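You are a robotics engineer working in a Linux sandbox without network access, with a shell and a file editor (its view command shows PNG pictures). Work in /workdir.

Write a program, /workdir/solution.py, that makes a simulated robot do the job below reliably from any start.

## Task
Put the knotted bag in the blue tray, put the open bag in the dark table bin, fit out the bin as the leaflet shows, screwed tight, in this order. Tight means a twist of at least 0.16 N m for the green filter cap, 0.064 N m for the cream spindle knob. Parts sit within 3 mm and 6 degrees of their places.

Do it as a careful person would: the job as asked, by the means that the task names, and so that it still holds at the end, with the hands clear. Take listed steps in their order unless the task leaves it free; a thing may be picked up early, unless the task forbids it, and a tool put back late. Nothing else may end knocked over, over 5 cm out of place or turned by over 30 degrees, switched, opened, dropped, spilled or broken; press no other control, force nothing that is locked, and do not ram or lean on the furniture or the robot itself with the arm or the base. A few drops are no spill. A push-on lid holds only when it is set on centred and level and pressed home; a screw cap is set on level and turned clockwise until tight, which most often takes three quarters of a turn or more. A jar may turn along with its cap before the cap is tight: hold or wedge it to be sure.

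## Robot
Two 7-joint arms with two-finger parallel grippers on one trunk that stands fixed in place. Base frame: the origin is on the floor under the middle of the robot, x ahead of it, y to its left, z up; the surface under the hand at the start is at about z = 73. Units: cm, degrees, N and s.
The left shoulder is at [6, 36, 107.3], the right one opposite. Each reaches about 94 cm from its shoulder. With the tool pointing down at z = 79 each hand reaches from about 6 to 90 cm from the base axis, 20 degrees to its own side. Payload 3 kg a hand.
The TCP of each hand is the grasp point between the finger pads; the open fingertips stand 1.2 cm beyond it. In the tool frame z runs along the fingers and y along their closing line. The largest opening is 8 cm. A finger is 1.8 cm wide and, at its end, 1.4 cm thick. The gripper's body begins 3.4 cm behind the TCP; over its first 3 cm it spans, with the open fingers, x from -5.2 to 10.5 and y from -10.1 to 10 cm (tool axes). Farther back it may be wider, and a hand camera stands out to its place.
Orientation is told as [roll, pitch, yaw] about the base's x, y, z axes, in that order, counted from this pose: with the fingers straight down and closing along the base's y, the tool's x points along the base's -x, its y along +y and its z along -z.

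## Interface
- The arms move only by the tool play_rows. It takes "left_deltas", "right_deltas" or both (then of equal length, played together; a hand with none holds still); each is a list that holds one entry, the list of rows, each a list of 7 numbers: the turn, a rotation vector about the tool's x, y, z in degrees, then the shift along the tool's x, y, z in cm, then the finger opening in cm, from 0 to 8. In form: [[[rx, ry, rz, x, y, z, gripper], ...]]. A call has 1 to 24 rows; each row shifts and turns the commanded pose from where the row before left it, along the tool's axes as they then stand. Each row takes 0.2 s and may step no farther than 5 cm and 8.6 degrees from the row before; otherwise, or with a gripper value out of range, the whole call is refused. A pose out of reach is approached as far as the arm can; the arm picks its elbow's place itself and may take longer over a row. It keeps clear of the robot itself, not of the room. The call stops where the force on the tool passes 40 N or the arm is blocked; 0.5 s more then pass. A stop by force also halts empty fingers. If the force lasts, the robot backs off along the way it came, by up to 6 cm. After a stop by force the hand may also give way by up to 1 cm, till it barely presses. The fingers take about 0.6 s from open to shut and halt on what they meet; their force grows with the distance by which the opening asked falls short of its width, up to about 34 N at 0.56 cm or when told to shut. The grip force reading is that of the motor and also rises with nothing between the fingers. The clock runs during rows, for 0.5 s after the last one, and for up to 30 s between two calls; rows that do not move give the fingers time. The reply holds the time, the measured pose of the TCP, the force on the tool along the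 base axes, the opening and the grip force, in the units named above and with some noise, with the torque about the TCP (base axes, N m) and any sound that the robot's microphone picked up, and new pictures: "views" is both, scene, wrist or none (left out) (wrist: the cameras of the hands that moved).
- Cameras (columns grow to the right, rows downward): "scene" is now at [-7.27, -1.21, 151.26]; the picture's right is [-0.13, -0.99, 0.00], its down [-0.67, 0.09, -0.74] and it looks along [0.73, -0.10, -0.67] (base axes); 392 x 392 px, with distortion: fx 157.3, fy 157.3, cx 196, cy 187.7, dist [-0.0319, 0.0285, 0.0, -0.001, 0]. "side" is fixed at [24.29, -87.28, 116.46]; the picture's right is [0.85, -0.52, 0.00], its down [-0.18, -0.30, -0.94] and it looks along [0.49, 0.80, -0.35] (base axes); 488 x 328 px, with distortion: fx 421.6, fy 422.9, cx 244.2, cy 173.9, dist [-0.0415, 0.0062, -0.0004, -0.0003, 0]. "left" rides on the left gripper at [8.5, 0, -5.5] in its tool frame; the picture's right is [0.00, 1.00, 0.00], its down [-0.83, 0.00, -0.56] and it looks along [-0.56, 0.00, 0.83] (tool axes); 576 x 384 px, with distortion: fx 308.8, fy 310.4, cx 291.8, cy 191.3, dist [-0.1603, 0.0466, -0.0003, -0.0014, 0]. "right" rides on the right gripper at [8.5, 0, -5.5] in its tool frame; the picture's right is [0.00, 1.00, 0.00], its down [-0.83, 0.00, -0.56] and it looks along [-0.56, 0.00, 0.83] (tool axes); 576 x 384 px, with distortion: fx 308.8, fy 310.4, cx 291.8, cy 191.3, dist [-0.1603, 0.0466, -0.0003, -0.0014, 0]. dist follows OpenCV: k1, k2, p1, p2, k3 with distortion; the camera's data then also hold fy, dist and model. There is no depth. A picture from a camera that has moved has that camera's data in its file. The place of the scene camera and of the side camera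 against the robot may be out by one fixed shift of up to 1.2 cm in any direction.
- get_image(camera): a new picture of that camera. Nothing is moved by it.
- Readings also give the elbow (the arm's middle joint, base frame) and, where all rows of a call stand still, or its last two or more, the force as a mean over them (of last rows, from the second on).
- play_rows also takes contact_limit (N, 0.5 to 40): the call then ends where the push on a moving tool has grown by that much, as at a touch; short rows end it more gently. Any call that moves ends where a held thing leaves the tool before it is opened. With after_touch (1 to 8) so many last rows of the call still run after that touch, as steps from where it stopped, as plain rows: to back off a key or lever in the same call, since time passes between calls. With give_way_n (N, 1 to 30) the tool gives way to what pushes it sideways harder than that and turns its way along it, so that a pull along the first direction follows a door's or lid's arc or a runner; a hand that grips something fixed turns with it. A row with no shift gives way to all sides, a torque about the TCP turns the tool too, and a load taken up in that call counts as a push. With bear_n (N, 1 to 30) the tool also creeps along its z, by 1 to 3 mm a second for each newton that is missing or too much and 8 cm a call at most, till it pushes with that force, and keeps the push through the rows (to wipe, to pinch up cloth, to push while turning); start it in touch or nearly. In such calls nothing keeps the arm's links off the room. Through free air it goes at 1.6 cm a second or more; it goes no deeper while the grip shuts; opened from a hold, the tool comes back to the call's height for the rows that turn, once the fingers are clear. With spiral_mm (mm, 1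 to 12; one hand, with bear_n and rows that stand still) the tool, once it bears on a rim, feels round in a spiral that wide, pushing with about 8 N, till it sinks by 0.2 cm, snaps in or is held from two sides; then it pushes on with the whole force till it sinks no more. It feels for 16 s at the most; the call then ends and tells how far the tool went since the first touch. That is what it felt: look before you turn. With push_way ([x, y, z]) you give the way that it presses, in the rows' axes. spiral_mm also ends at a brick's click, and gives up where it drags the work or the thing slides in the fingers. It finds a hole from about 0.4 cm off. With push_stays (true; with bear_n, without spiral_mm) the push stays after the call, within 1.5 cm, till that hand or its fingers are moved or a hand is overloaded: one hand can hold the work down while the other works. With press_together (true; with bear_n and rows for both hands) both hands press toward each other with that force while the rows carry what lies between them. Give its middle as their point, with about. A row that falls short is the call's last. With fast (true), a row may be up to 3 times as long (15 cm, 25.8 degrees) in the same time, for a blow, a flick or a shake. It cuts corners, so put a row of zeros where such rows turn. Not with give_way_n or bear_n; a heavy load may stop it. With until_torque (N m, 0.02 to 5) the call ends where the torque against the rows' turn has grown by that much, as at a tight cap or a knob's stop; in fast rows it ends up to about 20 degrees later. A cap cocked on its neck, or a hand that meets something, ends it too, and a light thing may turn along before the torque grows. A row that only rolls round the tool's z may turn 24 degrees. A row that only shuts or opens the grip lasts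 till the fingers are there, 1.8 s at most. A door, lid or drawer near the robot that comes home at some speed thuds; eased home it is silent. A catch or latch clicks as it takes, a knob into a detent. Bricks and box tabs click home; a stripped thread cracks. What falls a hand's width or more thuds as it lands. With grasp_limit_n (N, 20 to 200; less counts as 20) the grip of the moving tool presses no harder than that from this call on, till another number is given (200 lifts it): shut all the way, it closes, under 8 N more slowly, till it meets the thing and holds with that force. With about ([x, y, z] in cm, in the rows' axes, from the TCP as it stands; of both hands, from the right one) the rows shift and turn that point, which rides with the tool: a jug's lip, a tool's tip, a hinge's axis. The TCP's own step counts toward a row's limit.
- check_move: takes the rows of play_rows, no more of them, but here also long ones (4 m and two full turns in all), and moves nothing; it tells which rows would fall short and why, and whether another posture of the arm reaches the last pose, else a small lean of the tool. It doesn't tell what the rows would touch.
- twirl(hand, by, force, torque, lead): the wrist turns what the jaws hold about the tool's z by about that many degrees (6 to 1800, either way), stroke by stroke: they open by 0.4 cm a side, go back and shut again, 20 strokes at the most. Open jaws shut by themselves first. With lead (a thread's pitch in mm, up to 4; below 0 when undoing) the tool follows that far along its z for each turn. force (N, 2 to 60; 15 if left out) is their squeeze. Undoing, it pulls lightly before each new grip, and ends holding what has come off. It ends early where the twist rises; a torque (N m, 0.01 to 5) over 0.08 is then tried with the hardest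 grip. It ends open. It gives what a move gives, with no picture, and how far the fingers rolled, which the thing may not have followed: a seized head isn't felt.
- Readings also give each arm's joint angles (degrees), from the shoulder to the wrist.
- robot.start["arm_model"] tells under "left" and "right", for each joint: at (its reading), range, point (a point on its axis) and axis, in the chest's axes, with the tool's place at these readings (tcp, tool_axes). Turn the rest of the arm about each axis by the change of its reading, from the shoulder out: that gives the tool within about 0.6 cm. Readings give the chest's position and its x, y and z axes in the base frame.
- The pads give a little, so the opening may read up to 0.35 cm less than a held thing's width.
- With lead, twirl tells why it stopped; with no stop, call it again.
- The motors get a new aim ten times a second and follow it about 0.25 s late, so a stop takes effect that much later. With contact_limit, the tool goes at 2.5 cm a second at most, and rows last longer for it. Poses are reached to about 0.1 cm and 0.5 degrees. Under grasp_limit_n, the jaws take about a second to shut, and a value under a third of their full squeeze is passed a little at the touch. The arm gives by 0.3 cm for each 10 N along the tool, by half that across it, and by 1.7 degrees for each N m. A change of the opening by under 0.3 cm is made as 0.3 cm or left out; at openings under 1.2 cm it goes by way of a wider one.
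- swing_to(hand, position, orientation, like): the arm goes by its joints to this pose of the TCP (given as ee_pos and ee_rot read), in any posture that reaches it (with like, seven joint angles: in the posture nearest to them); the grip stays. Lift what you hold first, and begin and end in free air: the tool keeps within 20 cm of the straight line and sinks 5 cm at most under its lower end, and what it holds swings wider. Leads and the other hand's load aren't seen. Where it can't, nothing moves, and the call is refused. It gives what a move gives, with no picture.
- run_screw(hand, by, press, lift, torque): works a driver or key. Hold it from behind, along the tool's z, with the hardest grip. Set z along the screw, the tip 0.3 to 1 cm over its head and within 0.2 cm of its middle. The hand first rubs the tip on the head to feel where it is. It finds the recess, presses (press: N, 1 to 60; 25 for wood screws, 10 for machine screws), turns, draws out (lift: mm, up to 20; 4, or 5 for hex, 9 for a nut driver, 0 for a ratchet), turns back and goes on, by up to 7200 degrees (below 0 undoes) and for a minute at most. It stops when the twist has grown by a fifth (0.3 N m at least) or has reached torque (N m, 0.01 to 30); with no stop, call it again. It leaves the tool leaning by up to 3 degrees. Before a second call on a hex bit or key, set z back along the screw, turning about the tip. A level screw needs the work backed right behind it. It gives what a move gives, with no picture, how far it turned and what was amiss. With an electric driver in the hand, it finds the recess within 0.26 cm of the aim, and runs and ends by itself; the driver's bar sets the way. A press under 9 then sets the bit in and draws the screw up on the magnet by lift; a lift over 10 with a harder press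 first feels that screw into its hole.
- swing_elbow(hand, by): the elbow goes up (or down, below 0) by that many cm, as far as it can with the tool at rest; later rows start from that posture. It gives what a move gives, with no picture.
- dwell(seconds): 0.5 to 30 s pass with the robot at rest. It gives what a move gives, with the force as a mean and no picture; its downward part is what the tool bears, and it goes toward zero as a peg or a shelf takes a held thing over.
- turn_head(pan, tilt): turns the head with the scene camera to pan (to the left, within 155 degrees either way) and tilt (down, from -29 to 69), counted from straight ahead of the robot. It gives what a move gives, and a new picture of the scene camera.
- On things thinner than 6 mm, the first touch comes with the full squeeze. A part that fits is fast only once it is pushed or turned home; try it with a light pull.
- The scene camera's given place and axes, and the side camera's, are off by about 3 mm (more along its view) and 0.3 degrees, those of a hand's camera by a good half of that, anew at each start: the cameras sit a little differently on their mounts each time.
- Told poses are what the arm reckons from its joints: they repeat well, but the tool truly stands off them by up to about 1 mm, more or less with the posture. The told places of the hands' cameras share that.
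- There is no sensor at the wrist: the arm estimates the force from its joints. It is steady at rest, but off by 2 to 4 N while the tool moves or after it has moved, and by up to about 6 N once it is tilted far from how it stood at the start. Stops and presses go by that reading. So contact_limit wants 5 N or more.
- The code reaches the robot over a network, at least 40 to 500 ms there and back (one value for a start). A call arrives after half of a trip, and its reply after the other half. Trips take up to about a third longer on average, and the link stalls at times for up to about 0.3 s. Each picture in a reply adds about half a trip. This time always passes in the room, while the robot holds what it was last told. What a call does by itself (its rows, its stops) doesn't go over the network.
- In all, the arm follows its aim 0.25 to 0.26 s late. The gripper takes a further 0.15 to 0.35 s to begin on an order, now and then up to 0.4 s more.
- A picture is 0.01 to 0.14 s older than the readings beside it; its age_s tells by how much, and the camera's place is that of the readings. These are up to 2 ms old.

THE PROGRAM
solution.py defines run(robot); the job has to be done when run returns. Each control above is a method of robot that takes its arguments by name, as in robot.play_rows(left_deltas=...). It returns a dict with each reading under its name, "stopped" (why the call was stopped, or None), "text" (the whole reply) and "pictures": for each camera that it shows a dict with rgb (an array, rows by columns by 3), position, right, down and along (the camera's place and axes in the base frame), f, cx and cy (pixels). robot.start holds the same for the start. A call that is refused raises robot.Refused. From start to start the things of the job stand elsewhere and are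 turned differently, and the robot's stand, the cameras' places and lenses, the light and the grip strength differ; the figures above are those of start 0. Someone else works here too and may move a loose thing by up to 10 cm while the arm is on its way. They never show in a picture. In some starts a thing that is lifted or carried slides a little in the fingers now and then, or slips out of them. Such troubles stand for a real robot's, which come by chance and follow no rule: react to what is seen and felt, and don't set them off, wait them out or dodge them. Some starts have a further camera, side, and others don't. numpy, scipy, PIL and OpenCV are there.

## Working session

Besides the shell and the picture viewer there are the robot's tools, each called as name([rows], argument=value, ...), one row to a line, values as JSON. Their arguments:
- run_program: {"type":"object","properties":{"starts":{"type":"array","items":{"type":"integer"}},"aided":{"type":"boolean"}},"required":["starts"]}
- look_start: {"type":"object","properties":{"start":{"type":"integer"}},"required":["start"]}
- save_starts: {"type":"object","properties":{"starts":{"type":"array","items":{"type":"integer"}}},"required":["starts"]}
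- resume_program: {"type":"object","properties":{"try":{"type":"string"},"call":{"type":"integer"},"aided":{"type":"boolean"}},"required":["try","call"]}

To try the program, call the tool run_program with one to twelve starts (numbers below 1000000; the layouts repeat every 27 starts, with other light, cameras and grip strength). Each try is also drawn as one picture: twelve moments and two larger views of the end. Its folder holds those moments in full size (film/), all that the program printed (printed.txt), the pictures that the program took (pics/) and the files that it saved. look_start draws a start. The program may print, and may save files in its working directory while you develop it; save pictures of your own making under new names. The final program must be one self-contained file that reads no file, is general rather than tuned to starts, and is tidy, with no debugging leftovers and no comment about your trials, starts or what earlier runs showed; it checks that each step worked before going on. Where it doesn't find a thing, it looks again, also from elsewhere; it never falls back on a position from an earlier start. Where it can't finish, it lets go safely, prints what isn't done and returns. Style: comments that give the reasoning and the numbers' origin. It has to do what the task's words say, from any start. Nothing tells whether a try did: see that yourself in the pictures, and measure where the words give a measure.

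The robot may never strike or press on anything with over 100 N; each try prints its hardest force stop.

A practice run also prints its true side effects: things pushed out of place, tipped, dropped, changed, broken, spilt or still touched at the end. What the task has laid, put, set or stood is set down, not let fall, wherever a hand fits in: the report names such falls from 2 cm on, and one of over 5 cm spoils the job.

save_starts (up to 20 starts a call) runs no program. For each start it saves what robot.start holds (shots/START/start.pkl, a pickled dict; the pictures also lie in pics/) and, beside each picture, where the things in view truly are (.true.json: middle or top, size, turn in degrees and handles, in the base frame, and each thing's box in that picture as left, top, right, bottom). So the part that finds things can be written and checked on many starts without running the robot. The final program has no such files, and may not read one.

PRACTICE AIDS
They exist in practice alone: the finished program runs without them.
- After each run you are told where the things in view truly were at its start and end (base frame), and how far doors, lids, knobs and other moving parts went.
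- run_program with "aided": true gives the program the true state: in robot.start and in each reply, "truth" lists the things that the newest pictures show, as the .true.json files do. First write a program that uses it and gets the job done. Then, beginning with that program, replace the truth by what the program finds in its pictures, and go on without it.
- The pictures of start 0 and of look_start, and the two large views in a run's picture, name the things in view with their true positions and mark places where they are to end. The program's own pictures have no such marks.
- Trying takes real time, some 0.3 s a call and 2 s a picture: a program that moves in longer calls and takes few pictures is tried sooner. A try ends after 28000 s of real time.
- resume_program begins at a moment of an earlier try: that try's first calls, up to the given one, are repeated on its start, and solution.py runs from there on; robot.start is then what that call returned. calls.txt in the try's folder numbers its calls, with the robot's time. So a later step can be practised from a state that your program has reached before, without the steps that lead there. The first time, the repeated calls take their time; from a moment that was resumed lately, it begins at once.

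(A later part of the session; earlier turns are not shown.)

```bash
cd /workdir && cat src/30_vision.py src/40_scene.py
```

```text
# -------------------------------------------------------------------- seeing

class View:
    """One picture of a hand camera, with the hand's pose at that moment."""

    def __init__(self, picture, arm):
        left, _, right = np.linalg.svd(np.array([picture["right"], picture["down"], picture["along"]], float))
        self.axes = (left @ right).T
        self.eye = arm.pos + arm.axes @ arm.mount
        self.focal = np.array([picture["f"], picture.get("fy", picture["f"])])
        self.centre = np.array([picture["cx"], picture["cy"]])
        self.dist = np.asarray(picture.get("dist", np.zeros(5)), float)
        self.tool_pos, self.tool_axes, self.width = arm.pos, arm.axes, arm.width
        self.image = cv2.GaussianBlur(np.asarray(picture["rgb"], np.float32), (0, 0), 0.7)
        self.size = np.array(self.image.shape[1::-1])
        self.board_hue = arm.board_hue
        self.in_hand = []       # the held part, once it is known how it lies in the fingers
        self._likeness = {}

    def project(self, points):
        local = (points - self.eye) @ self.axes
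        depth = np.maximum(local[..., 2], 1e-2)
        x, y = local[..., 0] / depth, local[..., 1] / depth
        r2 = np.minimum(x * x + y * y, 3.0)     # beyond the picture's corners the lens model means nothing
        k1, k2, p1, p2, k3 = self.dist
        radial = 1 + r2 * (k1 + r2 * (k2 + r2 * k3))
        bent = np.stack([x * radial + 2 * p1 * x * y + p2 * (r2 + 2 * x * x),
                         y * radial + p1 * (r2 + 2 * y * y) + 2 * p2 * x * y], axis=-1)
        return bent * self.focal + self.centre

    def in_frame(self, pixels):
        return ((pixels > 3) & (pixels < self.size - 4)).all(axis=-1)

    def behind_fingers(self, points):
        local, eye = (points - self.tool_pos) @ self.tool_axes, (self.eye - self.tool_pos) @ self.tool_axes
        hidden = np.zeros(points.shape[:-1], bool)
        for x in (-0.9, -0.3, 0.3, 0.9):        # cuts through the 1.8 cm wide fingers
            share = (eye[0] - x) / np.maximum(eye[0] - local[..., 0], 1e-3)
            out = np.abs(eye[1] + share * (local[..., 1] - eye[1])) - self.width / 2
            z = eye[2] + share * (local[..., 2] - eye[2])
            hidden |= (share < 1.02) & (z < 1.1) & (out > -0.15) & (out < 1.6 + np.clip(-0.4 - z, 0, 1.3))
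        return hidden

    def shows(self, points, blockers):
        """Which of the points are in the picture and hidden neither by a finger nor by a blocker."""
        visible = self.in_frame(self.project(points)) & ~self.behind_fingers(points)
        for thing in (*blockers, *self.in_hand):
            local = (points[visible] - thing.pos) @ thing.axes
            visible[visible] = ~thing.kind.hides(local, (self.eye - thing.pos) @ thing.axes, swell=0.08)
        return visible

    def sample(self, image, pixels):
        pixels = pixels.astype(np.float32)
        return cv2.remap(image, pixels[..., 0], pixels[..., 1], cv2.INTER_LINEAR, borderMode=cv2.BORDER_REPLICATE)

    def tones(self):
        """Log brightness and the two log colour ratios, each less that of the board around there."""
        logs = np.log(cv2.GaussianBlur(self.image, (0, 0), 0.8) + 6.0)
        hues = np.float32(logs[..., 1:2] - logs[..., ::2] - self.board_hue)
        brightness, board = logs.mean(axis=2), np.float32(np.abs(hues).max(axis=2) < 0.02) + 1e-3
        level = cv2.GaussianBlur(board * brightness, (0, 0), 30) / cv2.GaussianBlur(board, (0, 0), 30)
        return np.dstack([brightness - level, hues])

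    def likeness(self, colour):
        """For each pixel, 1 where it has that colour, falling to 0 outside the colour's ranges."""
        if colour not in self._likeness:
            low, high = np.array(COLOURS[colour], np.float32).T
            excess = np.maximum(np.maximum(low - self.tones, self.tones - high), 0) / np.float32([0.08, 0.02, 0.03])
            self._likeness[colour] = np.exp(-0.5 * (excess ** 2).sum(axis=2))
        return self._likeness[colour]

    def colour_match(self, kind, feet, axes, blockers=()):
        """For each of many places of a thing: how well its colours show there, less how much of
        them shows just around it; and the share of it that is in view."""
        points, normals, areas, colours = kind.paint
        points = feet[:, None] + points @ axes.T
        # Pale and straw faces are much like the board, and a bag may cover the drum's black inside.
        weights = areas * np.where(np.isin(colours, ("pale", "straw", "black")), 0.1, 1.0)
        weights = weights * np.maximum((unit(self.eye - points) * (normals @ axes.T)).sum(axis=2) - 0.1, 0)
        if len(feet) == 1:
            weights[0, kind.hides(kind.paint[0], (self.eye - feet[0]) @ axes)] = 0
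        seen, pixels = weights * self.shows(points, blockers), self.project(points)
        match = np.zeros_like(seen)
        for colour in set(colours):
            match[:, colours == colour] = self.sample(self.likeness(colour), pixels[:, colours == colour])
        score = (match * seen).sum(axis=1) / (seen.sum(axis=1) + 1e-6)

        points, before, after = kind.surround
        points = feet[:, None] + points @ axes.T
        sight = self.eye - points
        around = (sight * (before @ axes.T)).sum(axis=2) * (sight * (after @ axes.T)).sum(axis=2) < 0
        spill = self.sample(self.likeness(kind.colour), self.project(points))
        score -= 0.6 * (spill * around).sum(axis=1) / (around.sum(axis=1) + 1e-6)
        return score, seen.sum(axis=1) / (weights.sum(axis=1) + 1e-6)

    def likely_places(self, kind, axes, feet):
        """Where on a grid of places for its foot the colours suggest such a thing, as (score, foot)."""
        own = kind.paint[0][kind.paint[3] == kind.colour]
        trial = sum(self.sample(self.likeness(kind.colour), self.project(feet + axes @ point))
                    for point in own[::len(own) // 5]) > 1.5
        scores = np.zeros(trial.shape)
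        if trial.any():
            score, share = self.colour_match(kind, feet[trial], axes)
            scores[trial] = score * np.minimum(share / 0.6, 1)
        peaks = (scores == maximum_filter(scores, 7)) & (scores > 0.3)
        return list(zip(scores[peaks], feet[peaks]))

    def edge_profiles(self, points, directions, reach):
        """Pixels and normals of model edges, and the picture's contrast across each, in half pixels."""
        pixels = self.project(points)
        along = unit(self.project(points + 0.01 * directions) - pixels)
        normals = along[:, ::-1] * [-1, 1]
        across = pixels[:, None] + np.arange(-reach - 0.5, reach + 0.6, 0.5)[:, None] * normals[:, None]
        colours = sum(self.sample(self.image, across + k * along[:, None]) for k in (-1.2, 0, 1.2)) / 3
        return pixels, normals, np.linalg.norm(colours[:, 2:] - colours[:, :-2], axis=2)


SHIFT_X, SHIFT_Y, SHIFT_Z, TURN_X, TURN_Y, TURN_Z = np.diag([1.0, 1.0, 1.0] + [np.pi / 180] * 3)


def fit_edges(views, edges_of, pos, axes, freedom, sweep=2):
    """Move a model (pos, axes) until its edges lie on those of the pictures.

    edges_of(view, pos, axes) gives the edges that show. Each row of freedom is a way in which the
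    model may be off, as shift and turn, by about the most to be expected. The first sweep of
    them are tried all through on a grid, then all are refined by least squares.
    Returns the pose and the share of the model's edges that were found.
    """
    freedom = np.array(freedom)
    total, found = np.zeros(len(freedom)), 0.0
    for reach, span in ((None, 1.0), (None, 0.25), (3, 0), (2, 0), (2, 0)):
        slopes, profiles = [], []
        for view in views:
            points, directions = edges_of(view, pos, axes)
            if len(points) < 4:
                continue
            pixels, normals, profile = view.edge_profiles(points, directions, reach or 40)
            nudged = points + 0.01 * (freedom[:, None, :3] + np.cross(freedom[:, None, 3:], points - pos))
            slopes.append(100 * ((view.project(nudged) - pixels) * normals).sum(axis=2).T)
            profiles.append(profile)
        if sum(map(len, slopes)) < 15:
            return pos, axes, 0.0
        slopes, profiles = np.vstack(slopes), np.vstack(profiles)
        rows, middle = np.arange(len(slopes)), profiles.shape[1] // 2
        if reach is None:
            counts = np.clip(span * np.abs(slopes[:, :sweep]).mean(axis=0), 2, 20 if sweep < 3 else 9).astype(int)
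            grid = np.array(list(itertools.product(*(np.linspace(-span, span, 2 * n + 1) for n in counts))))
            strength = profiles / (profiles + 8.0)      # so that a few glaring edges don't outvote the rest
            mesh = np.linalg.norm(span * np.abs(slopes[:, :sweep]).mean(axis=0) / counts)
            strength = maximum_filter(strength, (1, int(2 * mesh) | 1))     # lest the grid step over an edge
            index = np.clip(np.rint(2 * grid @ slopes[:, :sweep].T).astype(int) + middle, 0, 2 * middle)
            step = np.zeros(len(freedom))
            step[:sweep] = grid[(strength[rows, index].mean(axis=1) - 0.01 * (grid ** 2).sum(axis=1)).argmax()]
        else:
            peak = np.clip(profiles.argmax(axis=1), 1, 2 * middle - 1)
            before, top, after = (profiles[rows, peak + k] for k in (-1, 0, 1))
            clear = (top >= before) & (top >= after) & (top > 2.5)
            offset = (peak - middle + clear * 0.5 * (after - before) / np.maximum(2 * top - before - after, 1e-6)) / 2
            step = np.zeros(len(freedom))
            for _ in range(6):
                miss = offset - slopes @ step
                weights = clear * top / (top + 4.0) / (1 + (miss / (0.4 * reach)) ** 2) ** 2
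                step = np.linalg.solve(slopes.T @ (slopes * weights[:, None]) + 4 * np.eye(len(step)),
                                       slopes.T @ (weights * offset) - 4 * total * (np.arange(len(step)) >= sweep))
            found = np.mean(clear & (np.abs(miss) < 1.0))
        total += step
        move = step @ freedom
        pos, axes = pos + move[:3], Rotation.from_rotvec(move[3:]).as_matrix() @ axes
    return pos, axes, found


def edges_of_kind(kind, blockers):
    """An edges_of for fit_edges: the edges of that kind of thing which neither it nor a blocker hides."""
    def edges_of(view, pos, axes):
        eye = (view.eye - pos) @ axes
        points, directions = kind.edges(eye)
        keep = ~kind.hides(points, eye)
        points, directions = pos + points[keep] @ axes.T, directions[keep] @ axes.T
        keep = view.shows(points, blockers)
        return points[keep], directions[keep]
    return edges_of


def fit_load(arm, view):
    """How the held part lies in the fingers: its foot and axis in the tool's frame, and the share of
    its edges that were found. It can only slide along the pads and tip about the closing line."""
    load, (x, y, z) = arm.load, arm.axes.T
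    freedom = [np.r_[0.8 * x, 0, 0, 0], np.r_[1.2 * z, 0, 0, 0],
               np.radians(10) * np.r_[np.cross(y, load.pos - arm.pos), y]]
    foot, axes, found = fit_edges([view], edges_of_kind(load.kind, ()), load.pos, load.axes, freedom, sweep=3)
    return (foot - arm.pos) @ arm.axes, axes[:, 2] @ arm.axes, found


def edges_of_fingertips(view, pos, axes):
    """The edges of the fingertips' faces toward the camera: black pad, white finger behind it."""
    points, directions = [], []
    lines = (((0.93, -0.45), (0.93, 0.8)), ((1.42, -0.45), (1.42, 0.8)), ((0.15, 0.91), (1.3, 0.91)),
             ((0.15, -0.55), (0.8, -0.55)))
    for side, (a, b) in itertools.product((-1, 1), lines):
        a, b = (np.array([0.9, side * (view.width / 2 + y), z]) for y, z in (a, b))
        points.append(np.linspace(a, b, 12))
        directions.append(np.tile(unit(b - a), (12, 1)))
    return pos + np.vstack(points) @ axes.T, np.vstack(directions) @ axes.T


def calibrate_camera(arm):
    """Learn how the camera sits on the hand, from the fingertips, and how it renders the board."""
    view = arm.look()
    freedom = [np.r_[view.axes[:, k] * most, 0, 0, 0] for k, most in enumerate((0.5, 0.5, 0.8))]
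    seems, _, found = fit_edges([view], edges_of_fingertips, arm.pos, arm.axes, freedom, sweep=3)
    arm.mount = arm.mount + (arm.pos - seems) @ arm.axes
    # The board's is the commonest colour in the middle of the table.
    middle = np.array([(x, y, BOARD_Z) for x in np.arange(60, 89, 1.5) for y in np.arange(-36, 37, 1.5)])
    hues = view.sample(view.tones, view.project(middle[view.shows(middle, ())])[None])[0, :, 1:]
    alike = np.abs(hues[:, None] - hues).max(axis=2) < 0.025
    arm.board_hue = arm.board_hue + np.median(hues[alike[alike.sum(axis=1).argmax()]], axis=0)
    return found


# ------------------------------------------------------------ what is where

Fit = collections.namedtuple("Fit", "merit pos axes")


class Scene:
    """All things of the job, and the ways to find them in pictures."""

    def __init__(self):
        self.bin, self.tray = Thing(BIN), Thing(TRAY)
        self.knotted_bag = Thing(KNOTTED_BAG, self.tray, (0, 0, 0.4))
        self.open_bag = Thing(OPEN_BAG, self.bin, (0, 0, 1.6))
        self.ring = Thing(RING, self.bin, (0, 0, 13.8))
        self.lid = Thing(LID, self.ring, (0, 0, 1.5))
        # In the order of the task and the leaflet; of two alike, the far one comes first.
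        self.parts = [self.knotted_bag, self.open_bag, self.ring, self.lid,
                      Thing(FILTER, self.lid, (0, 0, 2.6)), Thing(CAP, self.lid, (0, 0, 2.6)),
                      *(Thing(ROLL, self.bin, (*spindle, 1.6)) for spindle in SPINDLES[::-1]),
                      *(Thing(KNOB, self.bin, (*spindle, 8.03)) for spindle in SPINDLES[::-1]),
                      Thing(BRUSH, self.bin, (*BRUSH_SOCKET, 1.6)), Thing(BOTTLE, self.bin, (*BOTTLE_SOCKET, 1.6))]
        # In the order of search: the large ones first, since they hide and resemble the small ones.
        self.things = [self.bin, self.tray, *sorted(self.parts, key=lambda part: -part.kind.radius * part.kind.height)]

    def besides(self, *left_out):
        """The things whose place is known, but for these."""
        return [thing for thing in self.things if thing.pos is not None and thing not in left_out]

    def others_if(self, thing, pos, axes):
        """The other things as they would stand with this one at that pose: what rests on it goes along."""
        spin = axes @ thing.axes.T
        return [other.placed(pos + spin @ (other.pos - thing.pos), spin @ other.axes) if other.rides_on(thing)
                else other for other in self.besides(thing)]

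    def move(self, thing, pos, axes):
        """Give a thing a new pose. A stack moves as one."""
        if thing.seated and thing.kind not in BAGS:
            thing, pos, axes = thing.base, thing.base.pos + pos - thing.pos, thing.base.axes
        for other, moved in zip(self.besides(thing), self.others_if(thing, pos, axes)):
            other.pos, other.axes = moved.pos, moved.axes
        thing.pos, thing.axes = pos, axes

    def colour_score(self, thing, views, pos, axes):
        """How well the thing's colours show at that pose, and how much of it is in view."""
        others = self.others_if(thing, pos, axes)
        scores, shares = np.hstack([view.colour_match(thing.kind, pos[None], axes, others) for view in views])
        # The less of it shows, the nearer the score is to an undecided one.
        return (scores @ shares + 0.05) / (shares.sum() + 0.1), shares.max()

    def fit(self, thing, views, pos, axes, within, height=0.0, tilt=0.0):
        """The best pose near this one. A merit over 0 speaks for the thing being there."""
        freedom = [within * SHIFT_X, within * SHIFT_Y]
        middle = axes[:, 2] * thing.kind.height / 2
        about_middle = [np.r_[np.cross(middle, spin[3:]), spin[3:]] for spin in (TURN_X, TURN_Y, TURN_Z)]
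        if thing.kind.slab or abs(axes[2, 2]) < 0.7:
            freedom.append((6 if thing.kind.slab else 14) * within * about_middle[2])
        sweep = len(freedom)
        freedom += [height * SHIFT_Z] * (height > 0) + [tilt * spin for spin in about_middle[:2]] * (tilt > 0)
        edges_of = edges_of_kind(thing.kind, self.others_if(thing, pos, axes))
        pos, axes, found = fit_edges(views, edges_of, pos, axes, freedom, sweep)
        colour, _ = self.colour_score(thing, views, pos, axes)
        # Bags are creased, so few of their edges lie where the model has them.
        found += 0.25 * (thing.kind in BAGS)
        return Fit(min(colour + found - 1.0, 2 * (colour - 0.45), 3 * (found - 0.35)), pos, axes)

    def guesses(self, thing, views, fallen):
        """Poses at which the colours suggest the thing, the likeliest first; standing, or at rest in any way."""
        kind = thing.kind
        yaws = {BIN: range(-60, 61, 15), TRAY: range(-45, 45, 15)}.get(kind, [0])
        rests = [(turn(UP, yaw), kind.height / 2) for yaw in yaws]
        if fallen and kind.height > 0.6 * kind.radius:
            rests += [(turn(UP, yaw) @ turn((0, 1, 0), 90), kind.radius)
                      for yaw in range(0, 180 if kind in REVERSIBLE else 360, 20)]
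        if fallen and kind in (RING, LID, CAP, KNOB):
            rests.append((turn((0, 1, 0), 180), kind.height / 2))
        step = 1.0 if kind.radius > 3 else 0.5
        floor = np.dstack(np.meshgrid(np.arange(*WORK_X, step), np.arange(*WORK_Y, step), [BOARD_Z]))
        others = [other for other in self.besides(thing) if not other.rides_on(thing)]
        if fallen:
            stack = [other for other in others if other.base is self.bin]
            others = [other for other in others if other not in stack]
            wide = [other for other in stack if other.kind.radius > 3]
            floor[..., 2] = grey_opening(floor_under(floor, wide), 3)      # nothing comes to rest on a spindle
        found = [(score, foot, axes) for axes, height in rests for view in views for score, foot
                 in view.likely_places(kind, axes, floor + height * UP - axes[:, 2] * kind.height / 2)]
        scored = []
        for _, foot, axes in sorted(found, key=lambda guess: -guess[0]):
            middle = (foot + axes[:, 2] * kind.height / 2) * [1, 1, 0] + BOARD_Z * UP
            if (len(scored) < 40 and not any(axes is old[2] and np.linalg.norm(foot - old[1]) < 1.5 for old in scored)
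                    and gaps(middle, others) > 0.5 * min(kind.radius, kind.height / 2)):
                scored.append((self.colour_score(thing, views, foot, axes)[0], foot, axes))
        return [(foot, axes) for score, foot, axes in sorted(scored, key=lambda guess: -guess[0]) if score > 0.3]

    def search(self, thing, views, to_beat=0.0):
        """Look all over the table for a thing that stands on it. False if it isn't seen."""
        fits = [self.fit(thing, views, *guess, 0.7 + 0.15 * thing.kind.radius)
                for guess in self.guesses(thing, views, fallen=False)[:3]]
        best = max(fits, key=lambda fit: fit.merit, default=None)
        if best is None or best.merit <= to_beat:
            return False
        thing.rests_on = None
        self.move(thing, best.pos, best.axes)
        return True

    def make_out(self, part, views):
        """Tell from close pictures where and how a part lies that may have fallen. False if it isn't seen."""
        fits, tried = [], collections.Counter()
        for foot, axes in self.guesses(part, views, fallen=True):
            tried[round(axes[2, 2])] += 1       # a few of each: upright, on its side, upside down
            if tried[round(axes[2, 2])] <= (2 if round(axes[2, 2]) else 6):
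                fits += [self.fit(part, views, foot + drop * UP, axes, 1.0, height=0.5, tilt=8.0)
                         for drop in (0.0, TABLE_Z - BOARD_Z)]
        best = max(fits, key=lambda fit: fit.merit, default=None)
        if best is None or best.merit <= 0:
            return False
        part.pos, part.axes, part.rests_on, part.askew = best.pos, best.axes, None, True
        return True

    def follow(self, thing, views, within=1.0, **freedom):
        """Pin a thing down near where it was, or else where it plainly is now. False if it isn't seen."""
        fit = self.fit(thing, views, thing.pos, thing.axes, within, **freedom)
        if fit.merit < 0.2 and thing.rests_on is None and self.search(thing, views, max(fit.merit + 0.15, 0.1)):
            return True
        if fit.merit > -0.1:
            self.move(thing, fit.pos, fit.axes)
        return fit.merit > -0.1

    def find_in_seat(self, part, views):
        """See whether a part is in its seat."""
        bag = part.kind in BAGS
        fit = self.fit(part, views, part.home, np.eye(3), 2.0 if bag else 0.5, height=0.5)
        if fit.merit < 0 or np.linalg.norm((fit.pos - part.home) * [1, 1, 0.6]) > (2.5 if bag else 0.5):
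            return False
        part.pos, part.axes, part.rests_on = np.r_[fit.pos[:2], part.home[2]] if bag else part.home, np.eye(3), part.host
        return True

    def find_in_bin(self, views):
        """See whether the knotted bag stands in the drum: its tuft shows over the rim."""
        bag, pos = self.knotted_bag, self.bin.at(0, 0, 1.6)
        tuft = pos + UP * (bag.kind.height - 1.0)
        green = [view.sample(view.likeness("green"), view.project(tuft[None, None])) > 0.5
                 for view in views if view.shows(tuft[None], ())]
        if green and np.mean(green) > 0.6:
            bag.pos, bag.axes, bag.rests_on = pos, np.eye(3), self.bin
            return True
        return False
```

```bash
cd /workdir && cat src/50_plan.py; cat dev/t15.py dev/hook.py dev/short.py dev/lib.py dev/ed.py
```

```text
# ------------------------------------------------------------------ planning

YAW_STEP = 5.0


def fingertip_drop(pitch):
    """How far the lowest corner of a fingertip lies under the TCP."""
    return 0.95 * np.cos(np.radians(pitch)) + 0.9 * abs(np.sin(np.radians(pitch)))


def grip_pose(kind, foot, axis, yaw, pitch, side=0):
    """The tool's pose for gripping a standing part; side tells which wall a wall grip takes."""
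    axes = swing(UP, axis) @ tool_axes(yaw, pitch)
    return foot + (kind.grip + fingertip_drop(pitch)) * axis + side * kind.grip_radius * axes[..., 1], axes


def risk(arm, pos, axes, opening, things, touched):
    """For each of many poses: 0 where the arm has plenty of room and reach, 1 or more where it has
    hardly any, infinite where it won't do. The fingers may meet the touched things."""
    spare = arm.spare_reach(pos, axes)
    risks, reached = np.full(spare.shape, np.inf), spare >= 0
    pos, axes = pos[reached], axes[reached]
    fingers, body = (pos[:, None] + points @ axes.transpose(0, 2, 1) for points in hand_points(round(opening, 1)))
    margins = np.array([0.2 + 0.7 * spare[reached],
                        1.5 * (gaps(fingers, [thing for thing in things if thing not in touched]).min(axis=1) - 0.1),
                        gaps(body, things, board=True).min(axis=1) - 0.3,
                        gaps(arm.links(pos, axes), things, board=True).min(axis=1) - LINK_RADIUS - 0.3])
    risks[reached] = np.where(margins < 0, np.inf, np.exp(-np.abs(margins) / 0.5)).sum(axis=0)
    return risks


def yaws_of(arm):
    return np.arange(-170.0, 171.0, YAW_STEP) - 60.0 * arm.outward


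def seat_risks(scene, arm, part, pitch, side=0):
    """The risk, for each yaw, of holding the part in its seat and opening the jaws there."""
    # The fingers reach into the drum or pass closely over what lies under the part.
    touched = [thing for thing in scene.besides(part)
               if thing is part.host or thing.pos[2] + thing.kind.height < part.home[2] + part.kind.grip]
    poses = grip_pose(part.kind, part.home, UP, yaws_of(arm), pitch, side)
    return risk(arm, *poses, part.kind.widths[1] + 0.8, scene.besides(part), touched)


def longest_stroke(arm, risks):
    """The first and the last yaw of the longest clockwise turn that stays well in the clear."""
    runs = [[yaw for yaw, _ in run] for clear, run in itertools.groupby(zip(yaws_of(arm), risks), lambda x: x[1] < 0.5)
            if clear]
    run = max(runs, key=len, default=[0.0])
    middle, half = np.mean(run), min(np.ptp(run) / 2, 70.0)
    return middle + half, middle - half


# pos and axes: the tool's pose in the part's frame; pitch and yaw: the tool's at the seat.
Grip = collections.namedtuple("Grip", "cost arm opening pos axes pitch yaw")


def cheapest(plans):
    return min((plan for plan in plans if plan and np.isfinite(plan[0])), key=lambda plan: plan[0], default=None)


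def plan_grip(scene, arm, part):
    """The best way for this arm to take a standing part and set it in its seat, or None.

    The parts are round, so the yaw may differ between taking and setting; the pitch may not.
    """
    kind, yaws, grips = part.kind, yaws_of(arm), []
    turning = 0.0006 * np.abs(yaws[:, None] - yaws) + 0.0003 * np.abs(yaws[:, None] - arm.angles(arm.axes)[0])
    for pitch, side in itertools.product(range(-40, 31, 5), (-1, 1) if kind.grip_radius else (0,)):
        put = seat_risks(scene, arm, part, pitch, side)
        if kind in THREADS:
            first, last = longest_stroke(arm, put)
            put = np.where((np.abs(yaws - first + 1) < YAW_STEP / 2) & (first > last), 40.0 / (first - last + 1), np.inf)
        if put.min() > 4:
            continue
        pos, axes = grip_pose(kind, part.pos, part.axes[:, 2], yaws, pitch, side)
        for spare in (2.6, 1.2):
            opening = kind.widths[1] + spare
            pick = risk(arm, pos, axes, opening, scene.besides(), [part, part.rests_on, part.base])
            costs = pick[:, None] + put + turning + 0.006 * abs(pitch) + 0.1 * (2.6 - spare)
            i, j = np.unravel_index(costs.argmin(), costs.shape)
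            grips.append(Grip(costs[i, j], arm, opening, (pos[i] - part.pos) @ part.axes, part.axes.T @ axes[i],
                              pitch, yaws[j]))
    return cheapest(grips)


def plan_set_down(scene, arm, part, foot, axis):
    """Where on the board to leave a part that is held so (in the tool's frame): (cost, pos, axes) or None.

    Best is upright. The hand can't lean far enough for half a turn at once, so second best is on
    its side, in a way that lets the next grip stand it up.
    """
    kind, others, plans = part.kind, scene.besides(part), []
    spots = np.array([(x, y, BOARD_Z) for x in np.arange(*FREE_X, 3.0) for y in np.arange(*FREE_Y, 3.0)])
    space = gaps(spots, others) - max(kind.radius, kind.height / 2)
    worth = np.minimum(space, 7.0) - 0.15 * np.linalg.norm(spots - arm.shoulder, axis=1)
    spots = spots[[i for i in np.argsort(-worth) if space[i] > 1.0][:6]]
    body = foot + kind.hull @ swing(UP, axis).T
    opening, yaws = kind.widths[1] + 0.8, yaws_of(arm)[::4]
    upright = -np.degrees(np.arctan2(-axis[0], -axis[2]))
    for rest, cost, next_pitch in ((0, 0.0, None), (90, 4.0, 45), (-90, 4.5, -28), (180, 8.0, 45)):
        # A squat part drops onto its foot from a good deal short of upright.
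        for short in (0, -8, 8, -16, 16) if kind.height < 2 * kind.radius else (0, -5, 5):
            pitch = (upright + rest + short + 180) % 360 - 180
            if -50 < pitch < 62 and len(spots):
                axes = np.tile(tool_axes(yaws, pitch), (len(spots), 1, 1))
                pos = np.repeat(spots, len(yaws), axis=0) - axes @ body.mean(axis=0) * [1, 1, 0]
                pos[:, 2] += max(-(body @ axes[0, 2]).min(), fingertip_drop(pitch) + 0.1)
                risks = risk(arm, pos, axes, opening, others, ())
                if next_pitch:
                    risks += 0.3 * risk(arm, pos + 0.3 * UP, tool_axes(np.tile(yaws, len(spots)), next_pitch),
                                        opening, others, ())
                plans.append((cost + 0.04 * abs(short) + risks.min(), pos[risks.argmin()], axes[risks.argmin()]))
    return cheapest(plans)


def plan_rescue(scene, arm, part):
    """A grip on a part that lies over or is hemmed in, from which it can be set down better; or None."""
    kind, grips = part.kind, []
    ends = [(part.pos, part.axes[:, 2])] + [(part.at(0, 0, kind.height), -part.axes[:, 2])] * (kind in REVERSIBLE)
    floor = (part.pos + kind.hull @ part.axes.T)[:, 2].min()
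    for (foot, axis), pitch, side in itertools.product(ends, (-45, -38, -30, -15, 0, 20, 38, 46, 52, 58),
                                                       (-1, 1) if kind.grip_radius else (0,)):
        # The closing line has to be level and square to the part's axis.
        bearing = np.degrees(np.arctan2(axis[1], axis[0]))
        for yaws in [yaws_of(arm)] if abs(axis[2]) > 0.97 else [[bearing], [bearing + 180]]:
            axes = tool_axes(yaws, pitch)
            pos = foot + (kind.grip + 1.3) * axis + side * kind.grip_radius * axes[..., 1]
            pos[:, 2] = np.maximum(pos[:, 2], floor + fingertip_drop(pitch) + 0.3)
            risks = np.array([risk(arm, pos, axes, kind.widths[1] + spare, scene.besides(part), ()) - 0.1 * spare
                              for spare in (2.0, 0.8)])
            wide, best = np.unravel_index(risks.argmin(), risks.shape)
            pos, axes = pos[best], axes[best]
            if np.isfinite(risks.min()) and (put := plan_set_down(scene, arm, part, (foot - pos) @ axes, axis @ axes)):
                grips.append(Grip(risks.min() + put[0], arm, kind.widths[1] + (2.0, 0.8)[wide],
                                  (pos - part.pos) @ part.axes, part.axes.T @ axes, None, None))
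    return cheapest(grips)


def plan_drag(scene, arm, lid):
    """The cost, where to press on the lid (from its foot), the way to draw it and the tool's axes; or None."""
    toward, lengths, drags = unit((arm.shoulder - lid.pos) * [1, 1, 0]), np.arange(0.0, 6.1, 1.5), []
    for veer, pitch in itertools.product((-40, -20, 0, 20, 40), range(-35, 31, 5)):
        way = turn(UP, veer) @ toward
        track = lid.pos + lengths[:, None] * way
        space = gaps(track, scene.besides(lid))
        track = track[np.minimum.accumulate(space) >= min(lid.kind.radius + 0.2, space[0])]
        # The tips' lowest edge presses 5.2 cm from the middle: over the lid's foot, lest it tip.
        axes = tool_axes(yaws_of(arm), pitch)
        spots, worst = 5.2 * way + 1.3 * UP - axes @ [-0.9 * np.sign(pitch), 0, 0.95], 0.0
        for length, foot in zip(lengths, track):
            worst = np.maximum(worst, risk(arm, foot + spots, axes, 0.0, scene.besides(), [lid]))
            best = worst.argmin()
            if length and np.isfinite(worst[best]):
                cost = worst[best] + 0.006 * abs(pitch) - 0.15 * length * (way @ toward)
                drags.append((cost, spots[best], length * way, axes[best]))
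    return cheapest(drags)


def crossing_height(scene, arm, goal, margin=2.0):
    """The least height of the TCP at which hand, load and forearm pass over everything to the goal."""
    own = np.vstack(hand_points(round(arm.opening, 1)))
    if arm.held is not None:
        own = np.vstack([own, arm.held_pos + arm.held.kind.hull @ swing(UP, arm.held_axis).T])
    height = -np.inf
    for pos, axes in [(arm.pos, arm.axes)] + arm.path((arm.pos, arm.axes), goal, 2.0):
        for points, size in ((pos + own @ axes.T, 0.0), (arm.links(pos, axes), LINK_RADIUS)):
            aside, above = aside_and_above(points, scene.besides())
            height = max(height, pos[2] + size + margin - above[aside < size + margin].min())
    return height
# rescue planner on synthetic falls
from t6 import *
rng=np.random.default_rng(0)
st=pickle.load(open('/workdir/shots/12/start.pkl','rb'))
for i in (4,5,6,8,10,11):
  for trial in range(3):
    j=Job(FakeRobot(st)); j.scene=sc=scene_of(true_things(truth(12)))
    for p in sc.parts[:i]: p.pos,p.axes,p.rests_on=p.home,np.eye(3),p.host
    p=sc.parts[i]; k=p.kind; inv=k in(CAP,KNOB) and trial==0
    p.axes=turn(UP,rng.uniform(0,360))@turn((0,1,0),180 if inv else 90); p.pos=np.r_[p.pos[:2],BOARD_Z+(k.height/2 if inv else k.radius)]-p.axes[:,2]*k.height/2
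    o=p.name; t0=time.time()
    for _ in range(4):
        g=j.choose_grip(p)
        if g is None: o+=' NONE'; break
        if g.yaw is not None: o+=' ok'; break
        foot,axis=-g.pos@g.axes,g.axes[2]; c,pos,ax=plan_set_down(sc,g.arm,p,foot,axis)
        o+=f' | {g.arm.side[0]} {g.cost:.1f} {g.arm.angles(p.axes@g.axes)[:2].round()}>{pos.round()}{g.arm.angles(ax)[:2].round()}'
        a=ax@axis; m=pos+ax@foot+a*k.height/2; a=unit(a*[1,1,0]) if abs(a[2])<.7 else np.sign(a[2])*UP
        p.pos=np.r_[m[:2],BOARD_Z+(k.height/2 if a[2] else k.radius)]-k.height/2*a; p.axes=swing(UP,a)
    print(o,f'{time.time()-t0:.0f}s')


# ======== development only
import pickle, time, traceback, builtins
np.set_printoptions(precision=2, suppress=True, linewidth=250)
_LOG = open('log.txt', 'w'); _REC = []; _S = {'truth': [], 'n': 0, 'clock': 0, 'last': {}}
def log(*a): builtins.print(f"[{_S['n']} {_S['clock']:.0f}s]", *a, file=_LOG, flush=True)
_NAMES = {'knotted bag':'knotted bag','open bag':'open bag','rim ring':'green rim ring','lid':'cream bin lid','filter':'charcoal filter','bag roll':'small bag roll','brush':'round wooden brush','scent bottle':'small scent bottle','filter cap':'green filter cap','spindle knob':'cream spindle knob','tray':'blue tray','bin':'dark table bin'}
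def _true(thing, pos=None, raw=False):
    pos = thing.pos if pos is None else pos
    if pos is None: return ''
    c = []
    for t in _S['truth']:
        if t['name'] == _NAMES[thing.name] and 'centre' in t:
            p = np.array([*t['centre'][:2], t['foot_top_z'][0] if 'foot_top_z' in t else t.get('top_z', 0) - 10.9])
            if thing.kind.slab: p = p - turn(UP, t['yaw'] + 90) @ [*thing.kind.slab[4], 0]
            c.append((np.linalg.norm(p - pos), p, t))
    if not c: return ''
    _, p, t = min(c, key=lambda x: x[0])
    if raw: return p, t
    return f"ERR {pos - p} yaw {t.get('yaw')} tilt {t.get('tilt', '')}"
class _Spy:
    def __init__(s, r): s.r = r; s.start = r.start; s.Refused = r.Refused
    def __getattr__(s, name):
        def call(**k):
            r = getattr(s.r, name)(**k); _S['n'] += 1; _S['clock'] = r.get('clock', _S['clock'])
            h = k.get('hand') or ('left' if 'left_deltas' in k else 'right'); rows = k.get(h + '_deltas', [[]])[0]
            extra = [l for l in r['text'].split('\n') if not l.startswith(('left_', 'right_', 'chest', 'head', 'clock', 'left joints', 'right joints', 'picture')) and l.strip()]
            extra = ['TOUCH' if 'changed by as much as was asked' in l and 'force' in l else l for l in extra]
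            o = {a: b for a, b in k.items() if 'deltas' not in a}
            if r.get('truth'): _S['truth'] = r['truth']
            if 'until_torque' in k and r.get('truth') and 0:
                p = _S['job'].scene.parts[_S['step']]; a, b = _true(p, p.home, True), _true(p.host, None, True)
                if a and b: extra.insert(0, f"<{a[0][2]} {a[1]['yaw']:.0f} {b[1]['yaw']:.0f}>")
            log('    .', h[0], len(rows), np.array(r[h + '_ee_pos']), np.array(r[h + '_ee_rot']), 'F', np.array(r[h + '_ft_force']), 'T', r[h + '_wrist_torque'], 'w', r[h + '_gripper_width'], *[f'{a[:7]}={b}' for a, b in o.items()], *extra)
            return r
        return call
def _wrap(owner, name, after=None, before=None):
    f = owner[name] if isinstance(owner, dict) else getattr(owner, name)
    def g(*a, **k):
        if before: before(*a, **k)
        t0 = time.process_time(); r = f(*a, **k); _S['dt'] = time.process_time() - t0
        if after: after(r, *a, **k)
        return r
    if isinstance(owner, dict): owner[name] = g
    else: setattr(owner, name, g)
def _rec(v, a):
    sc = _S['job'].scene
    _REC.append(dict(n=_S['n'], side=a.side, pic=a.picture, pos=a.pos, axes=a.axes, width=a.width, mount=a.mount, hue=a.board_hue, truth=_S['truth'],
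                     held=a.held and (a.held.name, a.held_pos.copy(), a.held_axis.copy()), step=_S.get('step'),
                     scene=[(t.name, t.pos, t.axes, t.rests_on and sc.things.index(t.rests_on)) for t in sc.things]))
_wrap(Arm, 'look', _rec)
_wrap(globals(), 'calibrate_camera', lambda r, a: log('calib', a.side, a.mount - CAMERA_MOUNT, r, a.board_hue))
_wrap(globals(), 'fit_edges', lambda r, *a, **k: _S.update(found=r[2]))
_wrap(Scene, 'fit', lambda r, s, t, v, pos, *a, **k: log('  fit', t.name, len(v), f"merit {r[0]:.2f} edges {_S['found']:.2f}", r[1], 'd', r[1] - pos, 'axis', r[2][:, 2], f"yaw {np.degrees(np.arctan2(r[2][1,0],r[2][0,0])):.1f}", _true(t, r[1])))
_wrap(Scene, 'search', lambda r, s, t, v, **k: log(' search', t.name, r, k, f"{_S['dt']:.1f}s"))
_wrap(Scene, 'make_out', lambda r, s, t, v: log(' make_out', t.name, r, t.pos, t.axes[:, 2], f"{_S['dt']:.1f}s", r and _true(t)))
_wrap(Job, 'choose_grip', lambda r, j, p: log(' grip', p.name, r and (r.arm.side, round(float(r.cost), 2), r.opening, r.arm.angles(p.axes @ r.axes).round(), r.pitch, r.yaw and float(r.yaw)), f"{_S['dt']:.1f}s"))
def _held(r, a, v):
    q = _true(a.held, a.load.pos, True)
    log('  held', a.held.name, 'd', r[0] - a.held_pos, f"tilt {np.degrees(np.cross(a.held_axis, r[1])[1]):.1f} found {r[2]:.2f}", *(('TRUE d', (q[0] - a.load.pos) @ a.axes, q[1].get('tilt')) if q else ()))
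_wrap(globals(), 'fit_load', _held)
_wrap(Job, 'fit', before=lambda j, p: (log('STEP', p.name), _S.update(step=j.scene.parts.index(p))))
_wrap(Job, 'stroke', lambda r, j, p, *a, **k: k.get('pieces') and log('  torques', p.name, p.turned, r))
_wrap(Job, 'insert', lambda r, j, y: log('  inserted', j.arm.held.name, 'off', j.arm.load.pos - j.arm.held.home, 'feels', _S['feel']), before=lambda *a: _S.update(feel=0))
_wrap(Arm, 'feel', before=lambda *a, **k: _S.update(feel=_S.get('feel', 0) + 1))
for _n in ('survey', 'hunt', 'sight_seat', 'screw', 'recover', 'set_aside', 'draw_nearer'):
    _wrap(Job, _n, before=lambda *a, _n=_n, **k: log(' ' + _n, *[x.name for x in a if isinstance(x, Thing)]))
_wrap(Job, 'let_go', before=lambda *a, **k: log(' leave '))
_wrap(Trouble, '__init__', before=lambda s, *a: log('TROUBLE', *a))
_wrap(Job, '__init__', before=lambda j, r: _S.update(job=j))
_run = run
def run(robot):
    try:
        _run(_Spy(robot))
    except BaseException:
        log(traceback.format_exc()[-900:]); builtins.print("CRASH")
    finally:
        log('END cpu', round(time.process_time()))
        pickle.dump(dict(start={k: v for k, v in robot.start.items() if k != 'pictures'}, rec=_REC), open('views.pkl', 'wb'))

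THREADS[KNOB] = THREADS[KNOB]._replace(twist=-1)
_screw0 = Job.screw
def _screw(s, p, pitch):
    if p.kind is KNOB:
        t = THREADS[KNOB]; THREADS[KNOB] = t._replace(length=130.); p.seat = (*p.seat[:2], 8.6)
        try: return _screw0(s, p, pitch)
        finally: THREADS[KNOB] = t; p.turned = 3000
    return _screw0(s, p, pitch)
Job.screw = _screw
import os; os.environ['OPENBLAS_NUM_THREADS']='1'
import sys,glob,pickle,json; sys.path.insert(0,'/workdir/dev')
for _f in sorted(glob.glob('/workdir/src/*.py')): exec(compile(open(_f).read(),_f,'exec'))
from tab import truth
exec(open('/workdir/dev/truthmap.py').read())
class FakeRobot:
    def __init__(s,st): s.start=st
def calib(pic,arm):
    arm.mount=CAMERA_MOUNT; v=View(pic,arm)
    fr=[np.r_[v.axes[:,i]*k,0,0,0] for i,k in((0,.5),(1,.5),(2,.8))]
    p,_,q=fit_edges([v],edges_of_fingertips,arm.pos,arm.axes,fr,3)
    arm.mount=CAMERA_MOUNT+(arm.pos-p)@arm.axes; return q
def draw(v,P,centre=None,half=None,size=300,g=.8,txt=''):
    uv=v.project(P) if len(P) else np.zeros((0,2))
    c=(uv.max(0)+uv.min(0))/2 if centre is None else centre; half=half or max(14,np.ptp(uv,axis=0).max()*.62); sc=size/2/half
    M=np.array([[-sc,0,size/2+sc*c[0]],[0,-sc,size/2+sc*c[1]]])
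    im=cv2.warpAffine(v.image,M,(size,size),flags=cv2.INTER_CUBIC); im=(255*(np.clip(im,0,255)/255.)**g).astype(np.uint8)
    for u in uv@M[:,:2].T+M[:,2]: cv2.circle(im,(int(round(u[0])),int(round(u[1]))),1,(255,0,0),-1)
    cv2.putText(im,txt,(2,12),0,.4,(255,255,0))
    return im
def save(f,ims,cols):
    ims=list(ims)
    while len(ims)%cols: ims.append(np.zeros_like(ims[0]))
    cv2.imwrite(f,np.vstack([np.hstack(ims[i:i+cols]) for i in range(0,len(ims),cols)])[:,:,::-1])
np.set_printoptions(precision=2,suppress=True,linewidth=200)
def load_survey(s,run='008'):
    d=pickle.load(open(f'/workdir/runs/{run}_start{s}/views.pkl','rb')); R=FakeRobot(d['start'])
    arms={h:Arm(R,h) for h in('left','right')}; views=[]; T={}
    for r in d['rec']:
        for t in r['truth']: T[(t['name'],tuple(t.get('centre',t.get('top'))))]=t
    for i,r in enumerate(d['rec']):
        a=arms[r['side']]; a.pos,a.axes,a.width=r['pos'],r['axes'],r['width']
        if i<2: calib(r['pic'],a)
        else: views.append(View(r['pic'],a))
    return views,true_things(T.values()),arms
def sethue(views,arms):
    G=np.array([(x,y,BOARD_Z) for x in np.arange(60,89,1.) for y in np.arange(-36,37,1.)])
    for v0,v1 in((views[0],views[2]),(views[1],views[3])):
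        h=v0.sample(v0.tones,v0.project(G[v0.shows(G,[])])[None])[0][:,1:]
        n=(np.abs(h[:,None]-h[None,::5]).max(2)<.02).sum(1); c=h[n.argmax()]; c=np.median(h[np.abs(h-c).max(1)<.03],axis=0)
        del v0.tones; v0.board_hue=v1.board_hue=c
class Rec:
    def __init__(s,run):
        d=pickle.load(open(f'/workdir/runs/{run}/views.pkl','rb')); s.R=FakeRobot(d['start']); s.rec=d['rec']
    def __iter__(s): return (s.get(r) for r in s.rec)
    def at(s,n): return s.get([r for r in s.rec if r['n']==n][0])
    def get(s,r):
        a=Arm(s.R,r['side']); a.pos,a.axes,a.width,a.mount,a.board_hue=r['pos'],r['axes'],r['width'],r['mount'],r['hue']
        sc=Scene()
        for t,(n,p,ax,on) in zip(sc.things,r['scene']): assert t.name==n; t.pos,t.axes,t.rests_on=p,ax,None if on is None else sc.things[on]
        part=None if r['step'] is None else sc.parts[r['step']]
        if r['held']:
            a.held,a.held_pos,a.held_axis=part,*r['held'][1:]; part.pos=None
        v=View(r['pic'],a); v.in_hand=[a.load] if a.held else []
        return r,a,sc,part,v
def sub(f,*pairs):
    f='/workdir/'+f; s=open(f).read()
    for a,b in zip(pairs[::2],pairs[1::2]):
        assert s.count(a)==1,(f,a,s.count(a)); s=s.replace(a,b)
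    open(f,'w').write(s)
def between(f,a,b,new):
    f='/workdir/'+f; s=open(f).read(); assert s.count(a)==1,(a,s.count(a)); i=s.index(a); j=s.index(b,i) if b else len(s)
    open(f,'w').write(s[:i]+new+s[j:])
```

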